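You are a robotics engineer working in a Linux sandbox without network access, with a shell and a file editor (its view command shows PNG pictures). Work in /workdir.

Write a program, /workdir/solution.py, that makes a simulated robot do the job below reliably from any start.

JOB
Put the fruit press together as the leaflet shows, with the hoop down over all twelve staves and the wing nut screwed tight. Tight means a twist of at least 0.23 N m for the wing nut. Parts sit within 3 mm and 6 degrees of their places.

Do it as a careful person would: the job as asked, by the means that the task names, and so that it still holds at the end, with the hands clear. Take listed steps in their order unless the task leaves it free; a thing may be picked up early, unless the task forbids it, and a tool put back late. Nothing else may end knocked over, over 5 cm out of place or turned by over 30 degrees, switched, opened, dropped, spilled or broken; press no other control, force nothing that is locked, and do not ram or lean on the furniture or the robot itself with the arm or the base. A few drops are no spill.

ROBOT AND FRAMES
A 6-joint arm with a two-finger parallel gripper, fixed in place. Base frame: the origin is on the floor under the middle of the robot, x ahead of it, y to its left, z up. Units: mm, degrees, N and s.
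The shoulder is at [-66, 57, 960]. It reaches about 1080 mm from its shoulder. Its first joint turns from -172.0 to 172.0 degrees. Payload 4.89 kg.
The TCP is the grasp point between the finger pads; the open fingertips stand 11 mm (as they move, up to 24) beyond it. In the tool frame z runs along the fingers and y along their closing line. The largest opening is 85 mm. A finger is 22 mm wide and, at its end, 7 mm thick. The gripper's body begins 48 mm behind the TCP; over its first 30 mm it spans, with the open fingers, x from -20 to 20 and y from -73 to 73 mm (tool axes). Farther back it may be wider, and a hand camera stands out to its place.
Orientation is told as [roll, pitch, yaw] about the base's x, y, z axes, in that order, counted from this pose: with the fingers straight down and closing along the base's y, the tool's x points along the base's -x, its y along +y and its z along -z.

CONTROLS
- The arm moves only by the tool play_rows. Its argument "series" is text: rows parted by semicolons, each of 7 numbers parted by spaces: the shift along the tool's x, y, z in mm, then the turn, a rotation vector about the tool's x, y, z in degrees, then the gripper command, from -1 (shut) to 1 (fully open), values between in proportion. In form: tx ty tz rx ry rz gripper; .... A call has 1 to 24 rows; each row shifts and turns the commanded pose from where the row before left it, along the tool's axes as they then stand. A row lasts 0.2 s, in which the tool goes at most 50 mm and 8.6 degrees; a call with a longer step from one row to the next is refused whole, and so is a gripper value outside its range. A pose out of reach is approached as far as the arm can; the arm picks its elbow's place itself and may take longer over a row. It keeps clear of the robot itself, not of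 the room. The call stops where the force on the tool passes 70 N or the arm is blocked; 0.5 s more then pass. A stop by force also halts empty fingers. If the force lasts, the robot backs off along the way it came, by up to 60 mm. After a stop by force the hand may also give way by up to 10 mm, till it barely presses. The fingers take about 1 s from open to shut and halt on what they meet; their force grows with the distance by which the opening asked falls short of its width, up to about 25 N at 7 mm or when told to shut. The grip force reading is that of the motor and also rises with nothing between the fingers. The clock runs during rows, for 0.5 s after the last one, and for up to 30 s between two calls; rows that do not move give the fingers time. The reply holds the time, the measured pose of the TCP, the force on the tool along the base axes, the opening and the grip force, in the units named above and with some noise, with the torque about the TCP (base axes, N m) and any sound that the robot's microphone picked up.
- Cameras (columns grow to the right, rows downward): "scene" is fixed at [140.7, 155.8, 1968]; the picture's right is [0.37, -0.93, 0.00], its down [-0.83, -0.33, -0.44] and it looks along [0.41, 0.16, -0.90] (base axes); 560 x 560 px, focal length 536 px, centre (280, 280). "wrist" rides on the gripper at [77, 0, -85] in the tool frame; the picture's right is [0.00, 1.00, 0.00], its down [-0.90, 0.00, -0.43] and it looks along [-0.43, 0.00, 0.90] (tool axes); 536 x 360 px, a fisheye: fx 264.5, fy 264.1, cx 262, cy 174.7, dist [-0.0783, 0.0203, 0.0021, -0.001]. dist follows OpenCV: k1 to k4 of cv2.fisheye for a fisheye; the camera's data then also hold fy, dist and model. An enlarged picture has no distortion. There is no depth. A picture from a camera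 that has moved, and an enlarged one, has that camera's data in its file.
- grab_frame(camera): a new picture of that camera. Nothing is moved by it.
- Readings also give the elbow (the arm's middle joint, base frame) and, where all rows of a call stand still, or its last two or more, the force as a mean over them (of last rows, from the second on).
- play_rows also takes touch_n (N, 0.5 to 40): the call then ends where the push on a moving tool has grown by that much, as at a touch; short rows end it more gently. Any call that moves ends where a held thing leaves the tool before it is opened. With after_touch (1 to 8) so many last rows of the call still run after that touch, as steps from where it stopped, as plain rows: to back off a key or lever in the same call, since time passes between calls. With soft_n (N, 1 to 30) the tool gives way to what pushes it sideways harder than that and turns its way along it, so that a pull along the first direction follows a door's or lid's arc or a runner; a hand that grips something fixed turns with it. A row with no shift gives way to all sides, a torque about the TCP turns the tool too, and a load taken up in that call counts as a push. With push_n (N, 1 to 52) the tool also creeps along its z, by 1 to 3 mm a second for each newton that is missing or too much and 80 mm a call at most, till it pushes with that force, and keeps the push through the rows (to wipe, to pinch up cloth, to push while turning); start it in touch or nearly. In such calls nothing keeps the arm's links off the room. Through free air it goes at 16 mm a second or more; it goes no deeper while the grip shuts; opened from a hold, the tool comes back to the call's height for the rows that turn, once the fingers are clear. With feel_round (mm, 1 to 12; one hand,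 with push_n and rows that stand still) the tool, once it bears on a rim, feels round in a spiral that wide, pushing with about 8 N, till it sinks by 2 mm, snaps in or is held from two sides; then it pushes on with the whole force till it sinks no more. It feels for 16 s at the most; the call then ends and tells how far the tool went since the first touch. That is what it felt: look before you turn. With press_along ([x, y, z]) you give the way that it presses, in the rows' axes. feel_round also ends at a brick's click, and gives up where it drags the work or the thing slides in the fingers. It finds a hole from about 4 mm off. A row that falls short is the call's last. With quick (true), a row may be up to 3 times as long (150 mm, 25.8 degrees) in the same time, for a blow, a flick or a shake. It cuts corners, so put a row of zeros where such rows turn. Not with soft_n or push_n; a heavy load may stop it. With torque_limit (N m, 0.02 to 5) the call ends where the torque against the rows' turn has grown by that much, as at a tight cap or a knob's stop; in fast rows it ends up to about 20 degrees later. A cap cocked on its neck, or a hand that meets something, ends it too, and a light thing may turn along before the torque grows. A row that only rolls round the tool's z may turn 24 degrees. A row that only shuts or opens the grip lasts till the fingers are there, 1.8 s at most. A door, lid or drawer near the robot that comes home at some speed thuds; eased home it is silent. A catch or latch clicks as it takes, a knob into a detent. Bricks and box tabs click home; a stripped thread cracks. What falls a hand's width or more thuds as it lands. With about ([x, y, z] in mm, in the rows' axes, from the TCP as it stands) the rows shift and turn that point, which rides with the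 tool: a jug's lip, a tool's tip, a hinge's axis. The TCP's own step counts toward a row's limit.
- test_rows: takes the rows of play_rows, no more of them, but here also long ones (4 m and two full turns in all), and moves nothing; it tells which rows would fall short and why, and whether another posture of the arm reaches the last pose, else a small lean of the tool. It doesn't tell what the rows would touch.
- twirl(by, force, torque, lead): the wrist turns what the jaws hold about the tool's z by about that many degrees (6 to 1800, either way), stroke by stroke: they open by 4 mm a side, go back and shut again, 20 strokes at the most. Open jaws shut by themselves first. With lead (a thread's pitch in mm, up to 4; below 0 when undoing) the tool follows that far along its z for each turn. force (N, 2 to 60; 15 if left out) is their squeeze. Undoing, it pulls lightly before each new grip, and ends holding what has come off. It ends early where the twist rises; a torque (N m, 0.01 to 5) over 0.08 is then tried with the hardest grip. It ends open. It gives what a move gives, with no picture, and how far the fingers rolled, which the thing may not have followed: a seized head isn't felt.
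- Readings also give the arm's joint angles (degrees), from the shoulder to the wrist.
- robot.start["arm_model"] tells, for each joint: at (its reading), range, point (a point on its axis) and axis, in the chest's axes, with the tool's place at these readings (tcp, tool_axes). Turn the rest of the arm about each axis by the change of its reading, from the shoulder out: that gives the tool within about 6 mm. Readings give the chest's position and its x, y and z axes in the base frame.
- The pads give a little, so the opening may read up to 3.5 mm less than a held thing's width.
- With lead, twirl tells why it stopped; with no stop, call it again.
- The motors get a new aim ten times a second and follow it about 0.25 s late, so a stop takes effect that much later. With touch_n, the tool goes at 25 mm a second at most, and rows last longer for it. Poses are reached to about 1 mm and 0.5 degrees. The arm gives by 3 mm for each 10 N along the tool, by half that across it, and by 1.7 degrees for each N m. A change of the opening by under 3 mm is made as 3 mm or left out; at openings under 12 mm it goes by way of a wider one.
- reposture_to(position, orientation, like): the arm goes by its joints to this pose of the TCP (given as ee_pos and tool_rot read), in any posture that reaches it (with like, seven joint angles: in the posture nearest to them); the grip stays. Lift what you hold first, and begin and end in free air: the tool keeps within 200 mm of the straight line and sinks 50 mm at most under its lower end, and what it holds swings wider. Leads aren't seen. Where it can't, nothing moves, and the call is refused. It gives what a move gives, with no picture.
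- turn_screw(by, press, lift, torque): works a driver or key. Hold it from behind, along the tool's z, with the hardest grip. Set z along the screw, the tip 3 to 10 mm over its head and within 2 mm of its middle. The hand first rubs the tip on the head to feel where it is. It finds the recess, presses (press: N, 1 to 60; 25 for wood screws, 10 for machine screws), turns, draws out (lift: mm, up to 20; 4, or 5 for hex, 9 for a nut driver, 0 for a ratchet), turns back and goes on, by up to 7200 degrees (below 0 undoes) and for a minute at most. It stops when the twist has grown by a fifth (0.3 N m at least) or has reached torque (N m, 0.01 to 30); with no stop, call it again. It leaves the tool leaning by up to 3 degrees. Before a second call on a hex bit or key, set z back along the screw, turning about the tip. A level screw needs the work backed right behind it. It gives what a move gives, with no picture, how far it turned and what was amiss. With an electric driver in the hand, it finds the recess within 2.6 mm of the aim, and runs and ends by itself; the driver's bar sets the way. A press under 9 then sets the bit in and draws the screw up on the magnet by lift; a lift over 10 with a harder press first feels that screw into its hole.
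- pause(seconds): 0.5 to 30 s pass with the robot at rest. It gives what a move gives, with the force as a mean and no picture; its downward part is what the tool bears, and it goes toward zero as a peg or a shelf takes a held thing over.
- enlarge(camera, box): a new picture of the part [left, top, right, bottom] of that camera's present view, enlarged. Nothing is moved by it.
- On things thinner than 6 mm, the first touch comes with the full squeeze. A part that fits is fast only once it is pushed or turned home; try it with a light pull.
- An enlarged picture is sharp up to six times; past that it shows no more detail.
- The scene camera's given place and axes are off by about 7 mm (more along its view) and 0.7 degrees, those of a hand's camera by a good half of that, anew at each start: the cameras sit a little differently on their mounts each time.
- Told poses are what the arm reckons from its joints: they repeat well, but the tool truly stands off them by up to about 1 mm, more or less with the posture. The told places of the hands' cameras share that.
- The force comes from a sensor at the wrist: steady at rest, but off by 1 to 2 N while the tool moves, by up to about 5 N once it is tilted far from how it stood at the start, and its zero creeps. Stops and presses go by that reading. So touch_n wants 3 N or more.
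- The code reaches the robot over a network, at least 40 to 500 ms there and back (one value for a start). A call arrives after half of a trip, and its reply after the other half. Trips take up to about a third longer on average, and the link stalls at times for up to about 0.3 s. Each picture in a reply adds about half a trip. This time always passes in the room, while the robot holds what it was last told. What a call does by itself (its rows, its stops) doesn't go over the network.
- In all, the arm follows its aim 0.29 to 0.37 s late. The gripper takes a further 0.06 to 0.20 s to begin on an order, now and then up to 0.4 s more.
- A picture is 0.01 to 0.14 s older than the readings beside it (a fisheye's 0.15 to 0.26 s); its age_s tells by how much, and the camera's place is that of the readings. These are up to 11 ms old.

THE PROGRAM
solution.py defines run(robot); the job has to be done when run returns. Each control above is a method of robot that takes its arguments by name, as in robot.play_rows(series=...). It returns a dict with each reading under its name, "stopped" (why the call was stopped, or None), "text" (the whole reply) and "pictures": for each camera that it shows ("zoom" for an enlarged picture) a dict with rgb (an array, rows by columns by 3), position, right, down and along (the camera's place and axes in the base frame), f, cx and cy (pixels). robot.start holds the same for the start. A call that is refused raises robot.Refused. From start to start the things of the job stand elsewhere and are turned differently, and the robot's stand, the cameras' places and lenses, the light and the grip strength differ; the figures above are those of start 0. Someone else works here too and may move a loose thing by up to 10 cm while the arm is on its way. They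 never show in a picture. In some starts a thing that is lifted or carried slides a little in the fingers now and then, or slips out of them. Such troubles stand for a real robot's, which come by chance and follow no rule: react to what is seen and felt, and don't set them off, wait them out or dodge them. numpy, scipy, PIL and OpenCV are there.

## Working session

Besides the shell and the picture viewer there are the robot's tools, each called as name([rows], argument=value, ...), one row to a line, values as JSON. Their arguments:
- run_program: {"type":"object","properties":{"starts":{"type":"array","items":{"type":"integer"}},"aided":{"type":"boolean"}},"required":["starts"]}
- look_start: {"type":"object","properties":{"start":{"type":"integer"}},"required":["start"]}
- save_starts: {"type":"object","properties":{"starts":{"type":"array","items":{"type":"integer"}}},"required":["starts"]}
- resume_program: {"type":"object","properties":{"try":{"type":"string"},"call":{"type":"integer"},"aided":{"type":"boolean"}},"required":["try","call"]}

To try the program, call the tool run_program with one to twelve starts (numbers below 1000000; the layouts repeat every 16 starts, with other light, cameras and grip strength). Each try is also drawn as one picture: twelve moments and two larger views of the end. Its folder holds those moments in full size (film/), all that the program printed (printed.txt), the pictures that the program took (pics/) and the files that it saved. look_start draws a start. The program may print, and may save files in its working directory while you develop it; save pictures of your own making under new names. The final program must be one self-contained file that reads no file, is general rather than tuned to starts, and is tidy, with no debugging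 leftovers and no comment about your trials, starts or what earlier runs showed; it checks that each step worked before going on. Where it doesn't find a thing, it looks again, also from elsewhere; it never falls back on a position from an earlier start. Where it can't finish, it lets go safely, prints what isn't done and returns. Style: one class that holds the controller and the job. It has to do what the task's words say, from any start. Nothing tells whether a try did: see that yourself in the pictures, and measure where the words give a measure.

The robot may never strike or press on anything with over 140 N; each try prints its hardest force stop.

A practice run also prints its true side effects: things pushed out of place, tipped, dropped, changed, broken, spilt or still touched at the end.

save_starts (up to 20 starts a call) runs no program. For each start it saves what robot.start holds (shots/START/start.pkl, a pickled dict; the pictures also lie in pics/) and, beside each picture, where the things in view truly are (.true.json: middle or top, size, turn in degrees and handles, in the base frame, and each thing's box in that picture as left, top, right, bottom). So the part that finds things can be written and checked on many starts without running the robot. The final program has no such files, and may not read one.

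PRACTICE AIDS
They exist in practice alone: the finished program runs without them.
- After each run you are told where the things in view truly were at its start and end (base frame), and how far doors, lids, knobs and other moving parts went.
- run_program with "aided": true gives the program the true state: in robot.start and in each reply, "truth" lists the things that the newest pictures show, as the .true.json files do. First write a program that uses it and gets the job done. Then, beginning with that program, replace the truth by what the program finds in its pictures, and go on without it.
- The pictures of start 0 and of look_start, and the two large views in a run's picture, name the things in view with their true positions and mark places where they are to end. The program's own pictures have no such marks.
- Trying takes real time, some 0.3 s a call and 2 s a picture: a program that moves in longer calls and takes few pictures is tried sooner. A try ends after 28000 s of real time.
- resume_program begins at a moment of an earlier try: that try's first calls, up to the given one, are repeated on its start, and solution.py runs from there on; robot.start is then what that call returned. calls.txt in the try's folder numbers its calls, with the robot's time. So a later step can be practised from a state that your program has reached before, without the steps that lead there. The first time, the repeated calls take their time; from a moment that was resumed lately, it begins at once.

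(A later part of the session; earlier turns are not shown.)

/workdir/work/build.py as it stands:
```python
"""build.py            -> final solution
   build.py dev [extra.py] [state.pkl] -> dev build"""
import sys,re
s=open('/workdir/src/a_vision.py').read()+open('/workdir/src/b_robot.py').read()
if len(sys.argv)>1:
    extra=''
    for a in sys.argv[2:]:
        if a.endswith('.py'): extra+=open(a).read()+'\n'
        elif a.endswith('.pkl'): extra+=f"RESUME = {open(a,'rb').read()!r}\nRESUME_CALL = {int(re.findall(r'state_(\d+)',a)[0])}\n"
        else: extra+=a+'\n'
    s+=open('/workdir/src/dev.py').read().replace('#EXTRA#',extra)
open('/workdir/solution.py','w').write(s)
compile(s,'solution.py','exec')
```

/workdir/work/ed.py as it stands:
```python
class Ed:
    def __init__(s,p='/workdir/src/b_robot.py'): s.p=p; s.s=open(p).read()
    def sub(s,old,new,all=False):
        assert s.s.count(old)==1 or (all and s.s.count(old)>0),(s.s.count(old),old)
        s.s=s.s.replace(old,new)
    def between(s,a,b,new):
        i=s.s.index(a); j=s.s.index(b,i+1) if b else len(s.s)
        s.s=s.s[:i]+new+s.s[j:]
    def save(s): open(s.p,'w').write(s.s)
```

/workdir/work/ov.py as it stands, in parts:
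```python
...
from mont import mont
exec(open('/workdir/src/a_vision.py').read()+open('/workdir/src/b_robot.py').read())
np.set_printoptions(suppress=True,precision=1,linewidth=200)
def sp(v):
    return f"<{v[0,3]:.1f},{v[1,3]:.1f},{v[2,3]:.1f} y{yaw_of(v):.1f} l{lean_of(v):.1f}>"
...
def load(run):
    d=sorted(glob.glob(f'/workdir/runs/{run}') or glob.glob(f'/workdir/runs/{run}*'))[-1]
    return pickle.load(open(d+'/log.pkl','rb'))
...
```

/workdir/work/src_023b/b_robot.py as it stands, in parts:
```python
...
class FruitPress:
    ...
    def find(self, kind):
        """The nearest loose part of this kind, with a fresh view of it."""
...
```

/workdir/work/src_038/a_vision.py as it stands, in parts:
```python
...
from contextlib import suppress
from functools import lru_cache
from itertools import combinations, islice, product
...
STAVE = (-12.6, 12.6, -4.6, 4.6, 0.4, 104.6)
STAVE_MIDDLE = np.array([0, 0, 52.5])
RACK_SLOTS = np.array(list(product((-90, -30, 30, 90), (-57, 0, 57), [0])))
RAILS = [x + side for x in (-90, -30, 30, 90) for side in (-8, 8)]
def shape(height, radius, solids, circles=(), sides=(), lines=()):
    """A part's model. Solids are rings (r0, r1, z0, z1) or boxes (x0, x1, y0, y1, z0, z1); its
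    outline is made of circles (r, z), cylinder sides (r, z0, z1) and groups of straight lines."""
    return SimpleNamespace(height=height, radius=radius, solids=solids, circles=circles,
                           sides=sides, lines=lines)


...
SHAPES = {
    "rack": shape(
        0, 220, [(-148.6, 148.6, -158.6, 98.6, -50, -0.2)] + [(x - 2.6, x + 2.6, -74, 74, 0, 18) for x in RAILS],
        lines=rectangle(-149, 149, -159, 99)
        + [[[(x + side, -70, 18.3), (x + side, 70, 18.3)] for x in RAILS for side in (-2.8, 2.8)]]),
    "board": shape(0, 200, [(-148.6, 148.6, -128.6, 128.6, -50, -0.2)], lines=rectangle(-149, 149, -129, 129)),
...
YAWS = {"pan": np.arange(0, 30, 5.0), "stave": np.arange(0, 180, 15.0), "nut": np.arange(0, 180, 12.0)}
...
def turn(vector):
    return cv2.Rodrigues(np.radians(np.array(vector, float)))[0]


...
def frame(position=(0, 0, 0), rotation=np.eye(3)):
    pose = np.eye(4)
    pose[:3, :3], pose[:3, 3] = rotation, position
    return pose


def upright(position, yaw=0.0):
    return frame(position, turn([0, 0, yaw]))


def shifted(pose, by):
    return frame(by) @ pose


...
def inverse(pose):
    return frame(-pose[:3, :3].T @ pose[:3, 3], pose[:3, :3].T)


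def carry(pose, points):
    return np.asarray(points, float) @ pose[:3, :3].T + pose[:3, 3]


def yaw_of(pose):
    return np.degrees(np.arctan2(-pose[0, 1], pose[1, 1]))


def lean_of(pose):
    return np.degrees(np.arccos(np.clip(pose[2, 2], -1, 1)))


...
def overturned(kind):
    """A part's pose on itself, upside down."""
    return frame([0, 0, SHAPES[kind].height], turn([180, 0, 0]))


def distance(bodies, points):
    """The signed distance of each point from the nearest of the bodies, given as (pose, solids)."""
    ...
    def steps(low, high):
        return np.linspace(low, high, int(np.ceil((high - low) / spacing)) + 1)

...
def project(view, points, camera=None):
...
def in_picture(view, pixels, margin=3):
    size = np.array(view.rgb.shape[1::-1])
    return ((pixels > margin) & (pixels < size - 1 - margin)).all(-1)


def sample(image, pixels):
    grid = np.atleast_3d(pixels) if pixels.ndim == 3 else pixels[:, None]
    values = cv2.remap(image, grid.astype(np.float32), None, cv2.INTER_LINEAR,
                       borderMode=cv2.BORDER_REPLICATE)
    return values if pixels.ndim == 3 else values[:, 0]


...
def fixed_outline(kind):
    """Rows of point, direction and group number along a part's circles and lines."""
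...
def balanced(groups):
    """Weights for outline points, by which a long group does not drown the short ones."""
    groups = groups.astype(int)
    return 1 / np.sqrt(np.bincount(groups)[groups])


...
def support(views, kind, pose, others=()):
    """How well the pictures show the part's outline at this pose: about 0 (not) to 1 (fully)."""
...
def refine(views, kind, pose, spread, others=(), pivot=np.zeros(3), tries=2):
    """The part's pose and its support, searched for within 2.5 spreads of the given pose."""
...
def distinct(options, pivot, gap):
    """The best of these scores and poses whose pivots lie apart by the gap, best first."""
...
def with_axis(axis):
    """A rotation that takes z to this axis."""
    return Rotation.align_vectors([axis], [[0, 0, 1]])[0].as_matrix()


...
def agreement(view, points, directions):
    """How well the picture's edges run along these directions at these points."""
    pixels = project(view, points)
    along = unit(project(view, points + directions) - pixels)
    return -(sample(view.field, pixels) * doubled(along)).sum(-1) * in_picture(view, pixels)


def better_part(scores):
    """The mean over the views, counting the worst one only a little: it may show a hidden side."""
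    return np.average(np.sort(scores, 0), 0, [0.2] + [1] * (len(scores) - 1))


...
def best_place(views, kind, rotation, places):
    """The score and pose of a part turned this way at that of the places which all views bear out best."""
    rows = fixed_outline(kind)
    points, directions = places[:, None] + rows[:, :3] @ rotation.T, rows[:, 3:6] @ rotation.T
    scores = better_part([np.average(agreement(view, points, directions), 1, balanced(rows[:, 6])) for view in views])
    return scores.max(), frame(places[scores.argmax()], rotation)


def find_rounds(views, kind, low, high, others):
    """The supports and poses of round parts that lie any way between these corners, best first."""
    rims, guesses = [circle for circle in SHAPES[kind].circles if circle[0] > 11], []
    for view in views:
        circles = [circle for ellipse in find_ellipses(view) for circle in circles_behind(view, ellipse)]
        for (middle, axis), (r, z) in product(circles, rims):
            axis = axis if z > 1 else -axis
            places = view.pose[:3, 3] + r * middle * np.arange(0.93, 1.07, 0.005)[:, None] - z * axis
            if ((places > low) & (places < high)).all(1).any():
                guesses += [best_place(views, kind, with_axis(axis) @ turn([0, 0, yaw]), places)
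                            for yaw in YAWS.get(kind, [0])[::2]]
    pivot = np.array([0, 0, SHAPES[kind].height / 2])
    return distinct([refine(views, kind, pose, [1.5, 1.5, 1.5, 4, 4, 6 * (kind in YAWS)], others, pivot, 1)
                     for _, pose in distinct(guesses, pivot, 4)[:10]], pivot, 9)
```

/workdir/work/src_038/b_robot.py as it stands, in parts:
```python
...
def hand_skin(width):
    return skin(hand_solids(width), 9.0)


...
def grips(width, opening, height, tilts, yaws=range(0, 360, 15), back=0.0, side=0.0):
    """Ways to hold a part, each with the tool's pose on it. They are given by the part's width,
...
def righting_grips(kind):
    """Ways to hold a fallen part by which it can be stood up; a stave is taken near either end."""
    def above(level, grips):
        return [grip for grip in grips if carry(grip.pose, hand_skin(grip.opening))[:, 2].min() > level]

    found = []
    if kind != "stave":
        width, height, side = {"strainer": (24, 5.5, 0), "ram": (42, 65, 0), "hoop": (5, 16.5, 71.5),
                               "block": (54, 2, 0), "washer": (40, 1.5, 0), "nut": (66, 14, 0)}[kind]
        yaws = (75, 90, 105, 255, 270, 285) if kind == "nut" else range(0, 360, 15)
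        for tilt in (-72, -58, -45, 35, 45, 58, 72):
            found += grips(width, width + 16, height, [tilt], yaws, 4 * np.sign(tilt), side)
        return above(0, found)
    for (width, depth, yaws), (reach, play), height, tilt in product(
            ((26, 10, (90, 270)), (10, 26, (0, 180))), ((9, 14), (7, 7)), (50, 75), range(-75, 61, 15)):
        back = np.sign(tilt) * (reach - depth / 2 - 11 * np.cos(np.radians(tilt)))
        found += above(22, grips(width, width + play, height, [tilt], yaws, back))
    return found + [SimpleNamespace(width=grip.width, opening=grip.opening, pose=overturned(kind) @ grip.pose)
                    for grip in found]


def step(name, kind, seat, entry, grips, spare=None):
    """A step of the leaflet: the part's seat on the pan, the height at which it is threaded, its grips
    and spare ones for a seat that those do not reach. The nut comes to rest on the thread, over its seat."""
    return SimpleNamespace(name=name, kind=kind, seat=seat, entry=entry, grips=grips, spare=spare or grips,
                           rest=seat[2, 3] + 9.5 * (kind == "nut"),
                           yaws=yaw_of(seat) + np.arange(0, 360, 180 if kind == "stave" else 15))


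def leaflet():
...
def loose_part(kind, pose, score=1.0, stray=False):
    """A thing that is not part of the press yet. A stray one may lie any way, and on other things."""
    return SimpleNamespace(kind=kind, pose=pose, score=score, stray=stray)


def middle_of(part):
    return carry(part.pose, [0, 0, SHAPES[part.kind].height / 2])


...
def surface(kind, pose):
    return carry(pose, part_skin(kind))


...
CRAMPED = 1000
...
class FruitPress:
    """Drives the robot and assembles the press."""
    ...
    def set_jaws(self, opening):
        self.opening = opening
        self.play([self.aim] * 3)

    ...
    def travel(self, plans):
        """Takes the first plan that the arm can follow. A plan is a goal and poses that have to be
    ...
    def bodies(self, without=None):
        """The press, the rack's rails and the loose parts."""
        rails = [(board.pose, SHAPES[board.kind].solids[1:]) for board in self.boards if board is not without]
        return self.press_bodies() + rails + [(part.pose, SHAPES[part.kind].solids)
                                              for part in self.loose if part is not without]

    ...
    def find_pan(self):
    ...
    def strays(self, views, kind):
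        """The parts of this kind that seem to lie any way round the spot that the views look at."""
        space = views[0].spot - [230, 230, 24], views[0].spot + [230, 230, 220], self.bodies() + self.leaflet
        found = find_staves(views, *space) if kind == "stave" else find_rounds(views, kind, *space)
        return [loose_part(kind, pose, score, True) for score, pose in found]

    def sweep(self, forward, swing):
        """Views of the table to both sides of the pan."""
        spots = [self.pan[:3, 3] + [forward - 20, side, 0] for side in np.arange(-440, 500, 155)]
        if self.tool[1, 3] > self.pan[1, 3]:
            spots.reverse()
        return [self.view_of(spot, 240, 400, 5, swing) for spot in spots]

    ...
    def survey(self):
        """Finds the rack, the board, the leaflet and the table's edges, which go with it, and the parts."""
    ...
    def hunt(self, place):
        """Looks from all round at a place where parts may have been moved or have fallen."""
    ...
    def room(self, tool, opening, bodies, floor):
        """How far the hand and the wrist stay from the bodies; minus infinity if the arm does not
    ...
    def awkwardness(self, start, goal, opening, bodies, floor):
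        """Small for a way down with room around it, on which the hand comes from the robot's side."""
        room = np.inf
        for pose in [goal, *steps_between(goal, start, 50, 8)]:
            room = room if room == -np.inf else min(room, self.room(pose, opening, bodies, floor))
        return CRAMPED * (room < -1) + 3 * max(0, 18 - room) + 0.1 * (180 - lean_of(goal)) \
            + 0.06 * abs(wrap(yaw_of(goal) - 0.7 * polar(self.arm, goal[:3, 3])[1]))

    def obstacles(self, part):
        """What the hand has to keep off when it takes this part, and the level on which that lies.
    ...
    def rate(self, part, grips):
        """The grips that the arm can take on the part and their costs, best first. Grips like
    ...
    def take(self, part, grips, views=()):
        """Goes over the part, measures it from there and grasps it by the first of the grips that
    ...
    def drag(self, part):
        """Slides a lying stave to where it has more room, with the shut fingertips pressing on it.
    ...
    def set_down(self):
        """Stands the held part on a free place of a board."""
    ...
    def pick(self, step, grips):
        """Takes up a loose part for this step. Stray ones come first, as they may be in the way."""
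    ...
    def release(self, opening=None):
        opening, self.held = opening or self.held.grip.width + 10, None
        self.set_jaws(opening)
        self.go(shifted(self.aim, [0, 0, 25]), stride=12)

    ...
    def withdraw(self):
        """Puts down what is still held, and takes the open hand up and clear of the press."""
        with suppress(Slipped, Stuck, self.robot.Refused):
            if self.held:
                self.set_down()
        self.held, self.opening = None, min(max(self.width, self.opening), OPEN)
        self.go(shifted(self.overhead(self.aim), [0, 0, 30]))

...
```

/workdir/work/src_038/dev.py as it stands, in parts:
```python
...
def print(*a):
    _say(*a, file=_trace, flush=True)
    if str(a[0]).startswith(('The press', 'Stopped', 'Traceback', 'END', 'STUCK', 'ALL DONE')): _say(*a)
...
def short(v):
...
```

```bash
cd /workdir/work && cat > e62.py <<'E'
from ed import Ed
e=Ed('/workdir/src/a_vision.py')
e.sub('''                guesses += [best_place(views, kind, with_axis(axis) @ turn([0, 0, yaw]), places)
                            for yaw in YAWS.get(kind, [0])[::2]]
    pivot = np.array([0, 0, SHAPES[kind].height / 2])
    return distinct([refine(views, kind, pose, [1.5, 1.5, 1.5, 4, 4, 6 * (kind in YAWS)], others, pivot, 1)
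                     for _, pose in distinct(guesses, pivot, 4)[:10]], pivot, 9)
''','''                guesses.append(best_place(views, kind, with_axis(axis), places))
    pivot = np.array([0, 0, SHAPES[kind].height / 2])
    return distinct([refine(views, kind, pose, [1.5, 1.5, 1.5, 4, 4, 0], others, pivot, 1)
                     for _, pose in distinct(guesses, pivot, 4)[:10]], pivot, 9)


def dark_blobs(view, fine, coarse):
    """How much each pixel stands out as dark grey, like the nut, on a scale between these blurs."""
    rgb = cv2.GaussianBlur(view.rgb.astype(np.float32), (0, 0), 1.0)
    bright = rgb.max(2)
    grey = np.clip((0.34 - np.ptp(rgb, axis=2) / (bright + 15)) / 0.1, 0, 1)
    mask = grey * np.clip((0.8 - bright / np.percentile(bright, 80)) / 0.15, 0, 1)
    return cv2.GaussianBlur(mask, (0, 0), fine) - cv2.GaussianBlur(mask, (0, 0), coarse)


def values_at(views, images, points):
    """What images of the views hold at these points, taken together."""
    pixels = [project(view, points) for view in views]
    return better_part([sample(image, there) * in_picture(view, there)
                        for view, image, there in zip(views, images, pixels)])


def nuts_at(views, spot):
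    """Scores and poses of a nut at this spot: each way in which it can rest, jolted till it fits best."""
    rows, random = fixed_outline("nut")[::2], np.random.default_rng(0)
    images = [dark_blobs(view, 2, 90) for view in views]
    rotations = Rotation.from_euler("xz", list(product((15, 90, 150), range(0, 360, 15))), degrees=True)
    count = len(rotations)
    places, parents = np.tile(spot, (count, 1)), np.arange(40 * count) % count
    for reach in (8, 6, 5, 4, 3, 2):
        twists, shifts = random.normal(0, reach, (2, len(parents), 3))
        twists[:count] = shifts[:count] = 0
        rotations = Rotation.from_rotvec(twists, degrees=True) * rotations[parents]
        places, back = places[parents] + shifts / 3, rotations.inv().as_matrix()
        points = (rows[:, :3] - NUT_MIDDLE) @ back + places[:, None]
        edges = better_part([agreement(view, points, rows[:, 3:6] @ back) for view in views])
        scores = np.average(edges + 0.3 * values_at(views, images, points), 1, balanced(rows[:, 6]))
        best = count * scores.reshape(-1, count).argmax(0) + np.arange(count)
        rotations, places = rotations[best], places[best]
    return [(score, frame(place, rotation) @ frame(-NUT_MIDDLE))
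            for score, place, rotation in zip(scores[best], places, rotations.as_matrix())]


def find_nuts(views, low, high, others):
    """The supports and poses of nuts that lie any way between these corners, best first."""
    grid = np.stack(np.meshgrid(*map(np.arange, low, high, [6] * 3), indexing="ij"), -1)
    scores = values_at(views, [dark_blobs(view, 13, 40) for view in views], np.vstack(grid)).reshape(grid.shape[:3])
    peaks = (scores == maximum_filter(scores, 5)) & (scores > 0.15)
    spots, found = grid[peaks][np.argsort(-scores[peaks])], []
    for spot in spots[distance(others, spots) > 5][:4]:
        poses = [pose for _, pose in distinct(nuts_at(views, spot), [0, 0, 60], 3)[:20]]
        poses.sort(key=lambda pose: -support(views, "nut", pose, others))
        found += [refine(views, "nut", pose, [1.5, 1.5, 1.5, 4, 4, 4], others, NUT_MIDDLE, 1) for pose in poses[:3]]
    return distinct(found, NUT_MIDDLE, 9)
''')
e.sub('''STAVE_MIDDLE = np.array([0, 0, 52.5])
''','''STAVE_MIDDLE, NUT_MIDDLE = np.array([0, 0, 52.5]), np.array([0, 0, 16])
''')
e.sub('''def find_rounds(views, kind, low, high, others):''','''def find_rounds(kind, views, low, high, others):''')
e.sub('from functools import lru_cache','from functools import lru_cache, partial')
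e.save()
e=Ed()
e.between('''        space = views[0].spot''','''    def sweep''','''        find = {"stave": find_staves, "nut": find_nuts}.get(kind, partial(find_rounds, kind))
        spot, others = views[0].spot, self.bodies() + self.leaflet
        return [loose_part(kind, pose, score, True)
                for score, pose in find(views, spot - [230, 230, 24], spot + [230, 230, 220], others)]

''')
e.sub('''        yaws = (75, 90, 105, 255, 270, 285) if kind == "nut" else range(0, 360, 15)
''','''        yaws = [*range(70, 111, 5), *range(250, 291, 5)] if kind == "nut" else range(0, 360, 15)
''')
e.save()
E
python e62.py; cat > n5.py <<'E'
from ov import *
import pickle,collections
st=pickle.load(open('/workdir/runs/030_start400/state_0574.pkl','rb'))
d=FruitPress.__new__(FruitPress); d.__dict__.update(st); d.steps=leaflet(); d.seated=d.steps[:19]; d.loose=[]; d.failures=[]
L=load('030_start400'); V=[view(L[i]) for i in range(176,180)]
for v in V: v.spot=np.array(L[176]['point'])
t=time.time(); p=d.strays(V,'nut')[0]; print(sp(p.pose),p.score,time.time()-t,'roll',np.degrees(np.arcsin(p.pose[2,0])),'axis',p.pose[:3,2])
def show(p):
    r=d.rate(p,righting_grips('nut')); return (len(r), round(r[0][0]), round(180-lean_of(r[0][1].pose)), sp(p.pose@r[0][1].pose)) if r else None
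print(show(p))
for roll in (0,9,18):
    print(roll,[ (lambda s: s and s[1])(show(loose_part('nut',upright([560,50,d.level+10+14],yaw)@frame(rotation=turn([90,0,0]))@upright([0,0,0],roll),1,True))) for yaw in range(0,360,45)])
E
python n5.py
```

```text
<660.8,411.8,920.3 y46.0 l85.7> 0.5401771715524329 12.106568813323975 roll -15.230252249639626 axis [0.9 0.5 0.1]
None
0 [9, 7, 94, 102, 1167, 6, 3, 6]
9 [9, 7, 94, 107, 1184, 6, 3, 6]
18 [9, 7, 95, 102, 1193, 6, 3, 6]
```

```bash
cd /workdir/work && cat > e63.py <<'E'
from ed import Ed
e=Ed()
e.between('''@lru_cache(maxsize=None)
def righting_grips(kind):''','''def step(name''','''def side_grips(kind, tilts):
    """Ways to hold a round part from beside its axis."""
    width, height, side = {"strainer": (24, 5.5, 0), "ram": (42, 65, 0), "hoop": (5, 16.5, 71.5),
                           "block": (54, 2, 0), "washer": (40, 1.5, 0), "nut": (66, 14, 0)}[kind]
    yaws = [*range(70, 111, 5), *range(250, 291, 5)] if kind == "nut" else range(0, 360, 15)
    return [grip for tilt, sign in product(tilts, (-1, 1)) for grip in grips(
        width, width + 16, height, [sign * tilt], yaws, sign * (12 - 11 * abs(np.cos(np.radians(tilt)))), side)]


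@lru_cache(maxsize=None)
def righting_grips(kind):
    """Ways to hold a fallen part by which it can be stood up; a stave is taken near either end."""
    def above(level, grips):
        return [grip for grip in grips if carry(grip.pose, hand_skin(grip.opening))[:, 2].min() > level]

    if kind != "stave":
        return above(0, side_grips(kind, (35, 45, 58, 72)))
    found = []
    for (width, depth, yaws), (reach, play), height, tilt in product(
            ((26, 10, (90, 270)), (10, 26, (0, 180))), ((9, 14), (7, 7)), (50, 75), range(-75, 61, 15)):
        back = np.sign(tilt) * (reach - depth / 2 - 11 * np.cos(np.radians(tilt)))
        found += above(22, grips(width, width + play, height, [tilt], yaws, back))
    return found + [SimpleNamespace(width=grip.width, opening=grip.opening, pose=overturned(kind) @ grip.pose)
                    for grip in found]


''')
e.sub('''                taken = taken if taken[2, 2] < 0 else taken @ overturned(part.kind)
''','''                if part.kind == "stave" and taken[2, 2] > 0:
                    taken = taken @ overturned(part.kind)
''')
e.sub('''    def make_room(self, part):
        """Takes away the standing part that is nearest to a fallen one, or else drags that one off,
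        if it is a stave. Tells whether there was a way to."""
''','''    def move_aside(self, part):
        """Lifts a fallen round part as it lies and lays it down in the open. Tells whether there was a way to."""
        options = self.rate(part, side_grips(part.kind, (75, 90, 105, 120, 135)))
        if options and self.take(part, [grip for cost, grip in options if cost < CRAMPED + 200]):
            self.set_down(shifted(part.pose, -np.r_[middle_of(part)[:2], self.obstacles(part)[1]]))
        return bool(options)

    def make_room(self, part):
        """Takes away the standing part that is nearest to a fallen one, or else moves that one.
        Tells whether there was a way to."""
''')
e.sub('''            return part.kind == "stave" and self.drag(part)''','''            return self.drag(part) if part.kind == "stave" else self.move_aside(part)''')
e.sub('''    def set_down(self):
        """Stands the held part on a free place of a board."""''','''    def set_down(self, rest=np.eye(4)):
        """Stands the held part on a free place of a board, or lays it there in this pose, turned
        so that its top points to the robot."""''')
e.sub('''            goal = upright(spot, yaw) @ inverse(held.pose)
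            cost = self.awkwardness(shifted(goal, [0, 0, 45]), goal, held.grip.opening, bodies, spot[2])
            options.append((cost + 2 * rank, goal))
''','''            pose = upright(spot, yaw) @ rest
            goal = pose @ inverse(held.pose)
            cost = self.awkwardness(shifted(goal, [0, 0, 45]), goal, held.grip.opening, bodies, spot[2])
            options.append((cost + 2 * rank + 40 * pose[0, 2], goal))
''')
e.sub('''        pose = self.tool @ held.pose
        self.release()
        self.loose.append(loose_part(held.kind, upright(pose[:3, 3], yaw_of(pose))))
''','''        pose, lies = self.tool @ held.pose, lean_of(rest) > 1
        self.release()
        self.loose.append(loose_part(held.kind, pose if lies else upright(pose[:3, 3], yaw_of(pose)), stray=lies))
''')
e.sub('''        self.loose = [loose_part("stave", rack @ upright(slot, 90)) for slot in RACK_SLOTS]
''','''        self.loose = [loose_part("stave", rack @ upright(slot, 90)) for slot in RACK_SLOTS]
''')
e.save()
E
python e63.py; cat >> n5.py <<'E'
r=d.rate(p,side_grips('nut',(75,90,105,120,135))); print(len(r), [(round(c),sp(p.pose@g.pose)) for c,g in r[:2]])
for kind,lean,z in (('ram',112,53.2),('block',90,27),('washer',90,20)):
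    out=[]
    for yaw in range(0,360,45):
        q=loose_part(kind,upright([560,0,d.level+10+z],yaw)@frame(rotation=turn([lean,0,0])),1,True)
        a=d.rate(q,righting_grips(kind)); b=d.rate(q,side_grips(kind,(75,90,105,120,135)))
        out.append((round(a[0][0]) if a else None, round(b[0][0]) if b else None))
    print(kind,round(d.obstacles(q)[1]-d.level,1),out)
E
python n5.py
cat > main_e.py <<'E'
# drops one kind of part again and again from a tilted hand, to practise standing it up
def MAIN(d):
    rng = np.random.default_rng(int(abs(d.tool[0,3]*100)))
    d.find_pan(); d.survey()
    for name in ['wing nut', 'wing nut', 'ram', 'wing nut', 'block 1', 'wing nut', 'ram', 'wing nut']:
        st = next(s for s in d.steps if s.name == name)
        try:
            d.pick(st, st.grips)
            spot = d.pan[:3, 3] + [rng.uniform(-50, 40), -rng.uniform(170, 330), 0]
            poses = []
            for _ in range(40):
                part = upright(spot, rng.uniform(0, 360)) @ frame(rotation=turn([0, rng.uniform(55, 75), 0]))
                tool = part @ inverse(d.held.pose)
                low = min(surface(st.kind, part)[:, 2].min(), carry(tool, hand_skin(85))[:, 2].min())
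                tool = shifted(tool, [0, 0, d.level + 45 - low])
                if lean_of(tool) > 125 and d.room(tool, 85, d.bodies(), d.level) > 10: poses.append([tool])
                part = upright(spot, rng.uniform(0, 360)) @ frame(rotation=turn([0, -rng.uniform(55, 75), 0]))
                tool = part @ inverse(d.held.pose)
                low = min(surface(st.kind, part)[:, 2].min(), carry(tool, hand_skin(85))[:, 2].min())
                tool = shifted(tool, [0, 0, d.level + 45 - low])
                if lean_of(tool) > 115 and d.room(tool, 85, d.bodies(), d.level) > 10: poses.append([tool])
            d.travel(poses)
            d.held = None; d.set_jaws(85); print(f'#{d.robot.n} DROP', name, short(d.tool), len(poses))
            d.spills = [d.tool[:3, 3]]; d.hunt(d.tool[:3, 3])
            d.pick(st, st.grips); d.set_down(); print('ALL DONE', name)
        except Slipped: print('STUCK slipped')
        except Stuck as e: print('STUCK', e); break
    d.withdraw()
E
cd .. && python work/build.py dev work/main_e.py
```

```text
<660.8,411.8,920.3 y46.0 l85.7> 0.5401771715524329 11.446313858032227 roll -15.230252249639626 axis [0.9 0.5 0.1]
None
0 [9, 7, 96, 1122, 1167, 6, 3, 6]
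9 [9, 7, 96, 110, 1183, 6, 3, 6]
18 [9, 7, 97, 102, 1192, 6, 3, 6]
12 [(14, '<685.7,425.7,930.2 y30.8 l168.4>'), (21, '<685.4,426.2,930.2 y30.5 l169.3>')]
ram 10.0 [(9, 6), (6, 3), (1562, 1), (6, 3), (36, 6), (7, 4), (None, 1), (7, 4)]
block 10.1 [(9, 5), (7, 3), (14, 0), (7, 3), (12, 5), (6, 3), (3, 0), (6, 3)]
washer 10.1 [(9, 5), (7, 3), (14, 0), (7, 3), (20, 5), (6, 3), (3, 0), (6, 3)]
```

```bash
cd /workdir && ls && wc -l src/*.py && cat work/main_e.py && head -30 solution.py
```

```text
pics
runs
shots
solution.py
src
start0
work
  677 src/a_vision.py
 1090 src/b_robot.py
  136 src/dev.py
 1903 total
# drops one kind of part again and again from a tilted hand, to practise standing it up
def MAIN(d):
    rng = np.random.default_rng(int(abs(d.tool[0,3]*100)))
    d.find_pan(); d.survey()
    for name in ['wing nut', 'wing nut', 'ram', 'wing nut', 'block 1', 'wing nut', 'ram', 'wing nut']:
        st = next(s for s in d.steps if s.name == name)
        try:
            d.pick(st, st.grips)
            spot = d.pan[:3, 3] + [rng.uniform(-50, 40), -rng.uniform(170, 330), 0]
            poses = []
            for _ in range(40):
                part = upright(spot, rng.uniform(0, 360)) @ frame(rotation=turn([0, rng.uniform(55, 75), 0]))
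                tool = part @ inverse(d.held.pose)
                low = min(surface(st.kind, part)[:, 2].min(), carry(tool, hand_skin(85))[:, 2].min())
                tool = shifted(tool, [0, 0, d.level + 45 - low])
                if lean_of(tool) > 125 and d.room(tool, 85, d.bodies(), d.level) > 10: poses.append([tool])
                part = upright(spot, rng.uniform(0, 360)) @ frame(rotation=turn([0, -rng.uniform(55, 75), 0]))
                tool = part @ inverse(d.held.pose)
                low = min(surface(st.kind, part)[:, 2].min(), carry(tool, hand_skin(85))[:, 2].min())
                tool = shifted(tool, [0, 0, d.level + 45 - low])
                if lean_of(tool) > 115 and d.room(tool, 85, d.bodies(), d.level) > 10: poses.append([tool])
            d.travel(poses)
            d.held = None; d.set_jaws(85); print(f'#{d.robot.n} DROP', name, short(d.tool), len(poses))
            d.spills = [d.tool[:3, 3]]; d.hunt(d.tool[:3, 3])
            d.pick(st, st.grips); d.set_down(); print('ALL DONE', name)
        except Slipped: print('STUCK slipped')
        except Stuck as e: print('STUCK', e); break
    d.withdraw()
"""Puts the fruit press together in the leaflet's order.

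Every part is found by fitting its outline to pictures of the hand camera, which is first
calibrated on the pan. A part is measured again in the fingers before it is set in, and is
lowered by touch. The hand leans, so that the tall spindle passes beside its palm.

Lengths are in mm and angles in degrees. Poses are 4 x 4 matrices; a part's frame lies in the
middle of its underside, with z along its axis.
"""
from contextlib import suppress
from functools import lru_cache, partial
from itertools import combinations, islice, product
from types import SimpleNamespace

import cv2
import numpy as np
from scipy.ndimage import maximum_filter
from scipy.spatial.transform import Rotation

# ---------------------------------------------------------------------------------- shapes

PAN_FLOOR, SOCKET_TOP, SPINDLE_TOP = 42.0, 62.0, 216.5
SOCKET_RADIUS = 62.0
BOARD = 10.0
STAVE = (-12.6, 12.6, -4.6, 4.6, 0.4, 104.6)
STAVE_MIDDLE, NUT_MIDDLE = np.array([0, 0, 52.5]), np.array([0, 0, 16])
RACK_SLOTS = np.array(list(product((-90, -30, 30, 90), (-57, 0, 57), [0])))
RAILS = [x + side for x in (-90, -30, 30, 90) for side in (-8, 8)]
```

run_program(starts=[432,433,434,435], aided=true)

```text
start 432: the program ran to its end; ended at 1045 s after 419 calls; force stops 0; side effects: none; picture: runs/039_start432/film.png
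truly, at the start (base frame, mm): fruit press pan middle [609.0, 256.0, 1008.0], turned -96.0 degrees; beech stave middle [515.0, 612.0, 962.0], turned -90.0 degrees; beech stave middle [515.0, 555.0, 962.0], turned -90.0 degrees; beech stave middle [515.0, 498.0, 962.0], turned -90.0 degrees; beech stave middle [575.0, 612.0, 962.0], turned -90.0 degrees; beech stave middle [575.0, 555.0, 962.0], turned -90.0 degrees; beech stave middle [575.0, 498.0, 962.0], turned -90.0 degrees; beech stave middle [635.0, 612.0, 962.0], turned -90.0 degrees; beech stave middle [635.0, 555.0, 962.0], turned -90.0 degrees; beech stave middle [635.0, 498.0, 962.0], turned -90.0 degrees; beech stave middle [695.0, 612.0, 962.0], turned -90.0 degrees; beech stave middle [695.0, 555.0, 962.0], turned -90.0 degrees; beech stave middle [695.0, 498.0, 962.0], turned -90.0 degrees; strainer disc middle [478.0, 55.0, 919.0], turned -85.0 degrees; pressing ram middle [517.0, -93.0, 955.0], turned -90.0 degrees; basket hoop middle [673.0, -71.0, 924.0], turned -90.0 degrees
truly, at the end (base frame, mm): fruit press pan middle [609.0, 256.0, 1008.0], turned -96.0 degrees; beech stave middle [515.0, 612.0, 962.0], turned -90.0 degrees; beech stave middle [515.0, 555.0, 962.0], turned -90.0 degrees; beech stave middle [515.0, 498.0, 962.0], turned -90.0 degrees; beech stave middle [575.0, 612.0, 962.0], turned -90.0 degrees; beech stave middle [575.0, 555.0, 962.0], turned -90.0 degrees; beech stave middle [575.0, 498.0, 962.0], turned -90.0 degrees; beech stave middle [635.0, 612.0, 962.0], turned -90.0 degrees; beech stave middle [635.0, 555.0, 962.0], turned -90.0 degrees; beech stave middle [635.0, 498.0, 962.0], turned -90.0 degrees; beech stave middle [695.0, 612.0, 962.0], turned -90.0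 degrees; beech stave middle [695.0, 555.0, 962.0], turned -90.0 degrees; beech stave middle [695.0, 498.0, 962.0], turned -90.0 degrees; strainer disc middle [478.0, 55.0, 919.0], turned -85.0 degrees; pressing ram middle [505.0, -115.0, 955.0], turned 108.0 degrees; basket hoop middle [669.0, -70.0, 924.0], turned -90.0 degrees
ALL DONE wing nut
ALL DONE wing nut
ALL DONE ram
ALL DONE wing nut
ALL DONE block 1
ALL DONE wing nut
ALL DONE ram
ALL DONE wing nut
END real 1560.50919008255 sim 1044.5 calls 419 pics 81 min j1 -45.1

start 433: the program ran to its end; ended at 1453 s after 436 calls; force stops 0; side effects: none; picture: runs/039_start433/film.png
truly, at the start (base frame, mm): fruit press pan middle [570.0, 238.0, 1008.0], turned -93.0 degrees; beech stave middle [515.0, 612.0, 962.0], turned -90.0 degrees; beech stave middle [515.0, 555.0, 962.0], turned -90.0 degrees; beech stave middle [515.0, 498.0, 962.0], turned -90.0 degrees; beech stave middle [575.0, 612.0, 962.0], turned -90.0 degrees; beech stave middle [575.0, 555.0, 962.0], turned -90.0 degrees; beech stave middle [575.0, 498.0, 962.0], turned -90.0 degrees; beech stave middle [635.0, 612.0, 962.0], turned -90.0 degrees; beech stave middle [635.0, 555.0, 962.0], turned -90.0 degrees; beech stave middle [635.0, 498.0, 962.0], turned -90.0 degrees; beech stave middle [695.0, 612.0, 962.0], turned -90.0 degrees; beech stave middle [695.0, 555.0, 962.0], turned -90.0 degrees; beech stave middle [695.0, 498.0, 962.0], turned -90.0 degrees; strainer disc middle [517.0, 43.0, 919.0], turned -90.0 degrees; pressing ram middle [526.0, -102.0, 955.0], turned 77.0 degrees; basket hoop middle [673.0, -71.0, 924.0], turned -90.0 degrees
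truly, at the end (base frame, mm): fruit press pan middle [570.0, 238.0, 1008.0], turned -93.0 degrees; beech stave middle [515.0, 612.0, 962.0], turned -90.0 degrees; beech stave middle [515.0, 555.0, 962.0], turned -90.0 degrees; beech stave middle [515.0, 498.0, 962.0], turned -90.0 degrees; beech stave middle [575.0, 612.0, 962.0], turned -90.0 degrees; beech stave middle [575.0, 555.0, 962.0], turned -90.0 degrees; beech stave middle [575.0, 498.0, 962.0], turned -90.0 degrees; beech stave middle [635.0, 612.0, 962.0], turned -90.0 degrees; beech stave middle [635.0, 555.0, 962.0], turned -90.0 degrees; beech stave middle [635.0, 498.0, 962.0], turned -90.0 degrees; beech stave middle [695.0, 612.0, 962.0], turned -90.0 degrees; beech stave middle [695.0, 555.0, 962.0], turned -90.0 degrees; beech stave middle [506.0, 427.0, 962.0], turned -150.0 degrees; strainer disc middle [517.0, 43.0, 919.0], turned -90.0 degrees; pressing ram middle [526.0, -102.0, 955.0], turned 77.0 degrees; basket hoop middle [673.0, -71.0, 924.0], turned -90.0 degrees
STUCK slipped
STUCK no nut was found
END real 2237.5633902549744 sim 1453.1 calls 436 pics 128 min j1 -55.5

start 434: the program ran to its end; ended at 1138 s after 369 calls; force stops 0; side effects: none; picture: runs/039_start434/film.png
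truly, at the start (base frame, mm): fruit press pan middle [505.0, 350.0, 1008.0], turned -90.0 degrees; beech stave middle [415.0, 712.0, 962.0], turned -90.0 degrees; beech stave middle [415.0, 655.0, 962.0], turned -90.0 degrees; beech stave middle [415.0, 598.0, 962.0], turned -90.0 degrees; beech stave middle [475.0, 712.0, 962.0], turned -90.0 degrees; beech stave middle [475.0, 655.0, 962.0], turned -90.0 degrees; beech stave middle [475.0, 598.0, 962.0], turned -90.0 degrees; beech stave middle [535.0, 712.0, 962.0], turned -90.0 degrees; beech stave middle [535.0, 655.0, 962.0], turned -90.0 degrees; beech stave middle [535.0, 598.0, 962.0], turned -90.0 degrees; beech stave middle [595.0, 712.0, 962.0], turned -90.0 degrees; beech stave middle [595.0, 655.0, 962.0], turned -90.0 degrees; beech stave middle [595.0, 598.0, 962.0], turned -90.0 degrees; strainer disc middle [390.0, 145.0, 919.0], turned 28.0 degrees; pressing ram middle [375.0, -8.0, 955.0], turned 76.0 degrees; basket hoop middle [573.0, 29.0, 924.0], turned -90.0 degrees
truly, at the end (base frame, mm): fruit press pan middle [505.0, 350.0, 1008.0], turned -90.0 degrees; beech stave middle [415.0, 712.0, 962.0], turned -90.0 degrees; beech stave middle [415.0, 655.0, 962.0], turned -90.0 degrees; beech stave middle [415.0, 598.0, 962.0], turned -90.0 degrees; beech stave middle [475.0, 712.0, 962.0], turned -90.0 degrees; beech stave middle [475.0, 655.0, 962.0], turned -90.0 degrees; beech stave middle [475.0, 598.0, 962.0], turned -90.0 degrees; beech stave middle [535.0, 712.0, 962.0], turned -90.0 degrees; beech stave middle [535.0, 655.0, 962.0], turned -90.0 degrees; beech stave middle [535.0, 598.0, 962.0], turned -90.0 degrees; beech stave middle [595.0, 713.0, 962.0], turned -90.0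 degrees; beech stave middle [595.0, 655.0, 962.0], turned -90.0 degrees; beech stave middle [595.0, 598.0, 962.0], turned -90.0 degrees; strainer disc middle [390.0, 145.0, 919.0], turned 28.0 degrees; pressing ram middle [375.0, -8.0, 955.0], turned 76.0 degrees; basket hoop middle [573.0, 29.0, 924.0], turned -90.0 degrees
STUCK no nut was found
END real 1848.9013650417328 sim 1138.2 calls 369 pics 108 min j1 -51.8

start 435: the program ran to its end; ended at 2293 s after 695 calls; force stops 0; side effects: none; picture: runs/039_start435/film.png
truly, at the start (base frame, mm): fruit press pan middle [455.0, 350.0, 1008.0], turned -90.0 degrees; beech stave middle [365.0, 712.0, 962.0], turned -90.0 degrees; beech stave middle [365.0, 655.0, 962.0], turned -90.0 degrees; beech stave middle [365.0, 598.0, 962.0], turned -90.0 degrees; beech stave middle [425.0, 712.0, 962.0], turned -90.0 degrees; beech stave middle [425.0, 655.0, 962.0], turned -90.0 degrees; beech stave middle [425.0, 598.0, 962.0], turned -90.0 degrees; beech stave middle [485.0, 712.0, 962.0], turned -90.0 degrees; beech stave middle [485.0, 655.0, 962.0], turned -90.0 degrees; beech stave middle [485.0, 598.0, 962.0], turned -90.0 degrees; beech stave middle [545.0, 712.0, 962.0], turned -90.0 degrees; beech stave middle [545.0, 655.0, 962.0], turned -90.0 degrees; beech stave middle [545.0, 598.0, 962.0], turned -90.0 degrees; strainer disc middle [343.0, 162.0, 919.0], turned -157.0 degrees; pressing ram middle [338.0, -25.0, 955.0], turned -19.0 degrees; basket hoop middle [523.0, 29.0, 924.0], turned -90.0 degrees
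truly, at the end (base frame, mm): fruit press pan middle [455.0, 350.0, 1008.0], turned -90.0 degrees; beech stave middle [365.0, 712.0, 962.0], turned -90.0 degrees; beech stave middle [365.0, 655.0, 962.0], turned -90.0 degrees; beech stave middle [365.0, 598.0, 962.0], turned -90.0 degrees; beech stave middle [425.0, 712.0, 962.0], turned -90.0 degrees; beech stave middle [425.0, 655.0, 962.0], turned -90.0 degrees; beech stave middle [425.0, 598.0, 962.0], turned -90.0 degrees; beech stave middle [485.0, 712.0, 962.0], turned -90.0 degrees; beech stave middle [485.0, 655.0, 962.0], turned -90.0 degrees; beech stave middle [485.0, 598.0, 962.0], turned -90.0 degrees; beech stave middle [545.0, 712.0, 962.0], turned -90.0 degrees; beech stave middle [545.0, 655.0, 962.0], turned -90.0 degrees; beech stave middle [545.0, 598.0, 962.0], turned -90.0 degrees; strainer disc middle [343.0, 162.0, 919.0], turned -157.0 degrees; pressing ram middle [382.0, -15.0, 955.0], turned -180.0 degrees; basket hoop middle [556.0, -15.0, 923.0], turned -30.0 degrees
ALL DONE wing nut
STUCK slipped
ALL DONE ram
STUCK no nut was found
END real 3213.9177751541138 sim 2292.6 calls 695 pics 173 min j1 -66.3
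```

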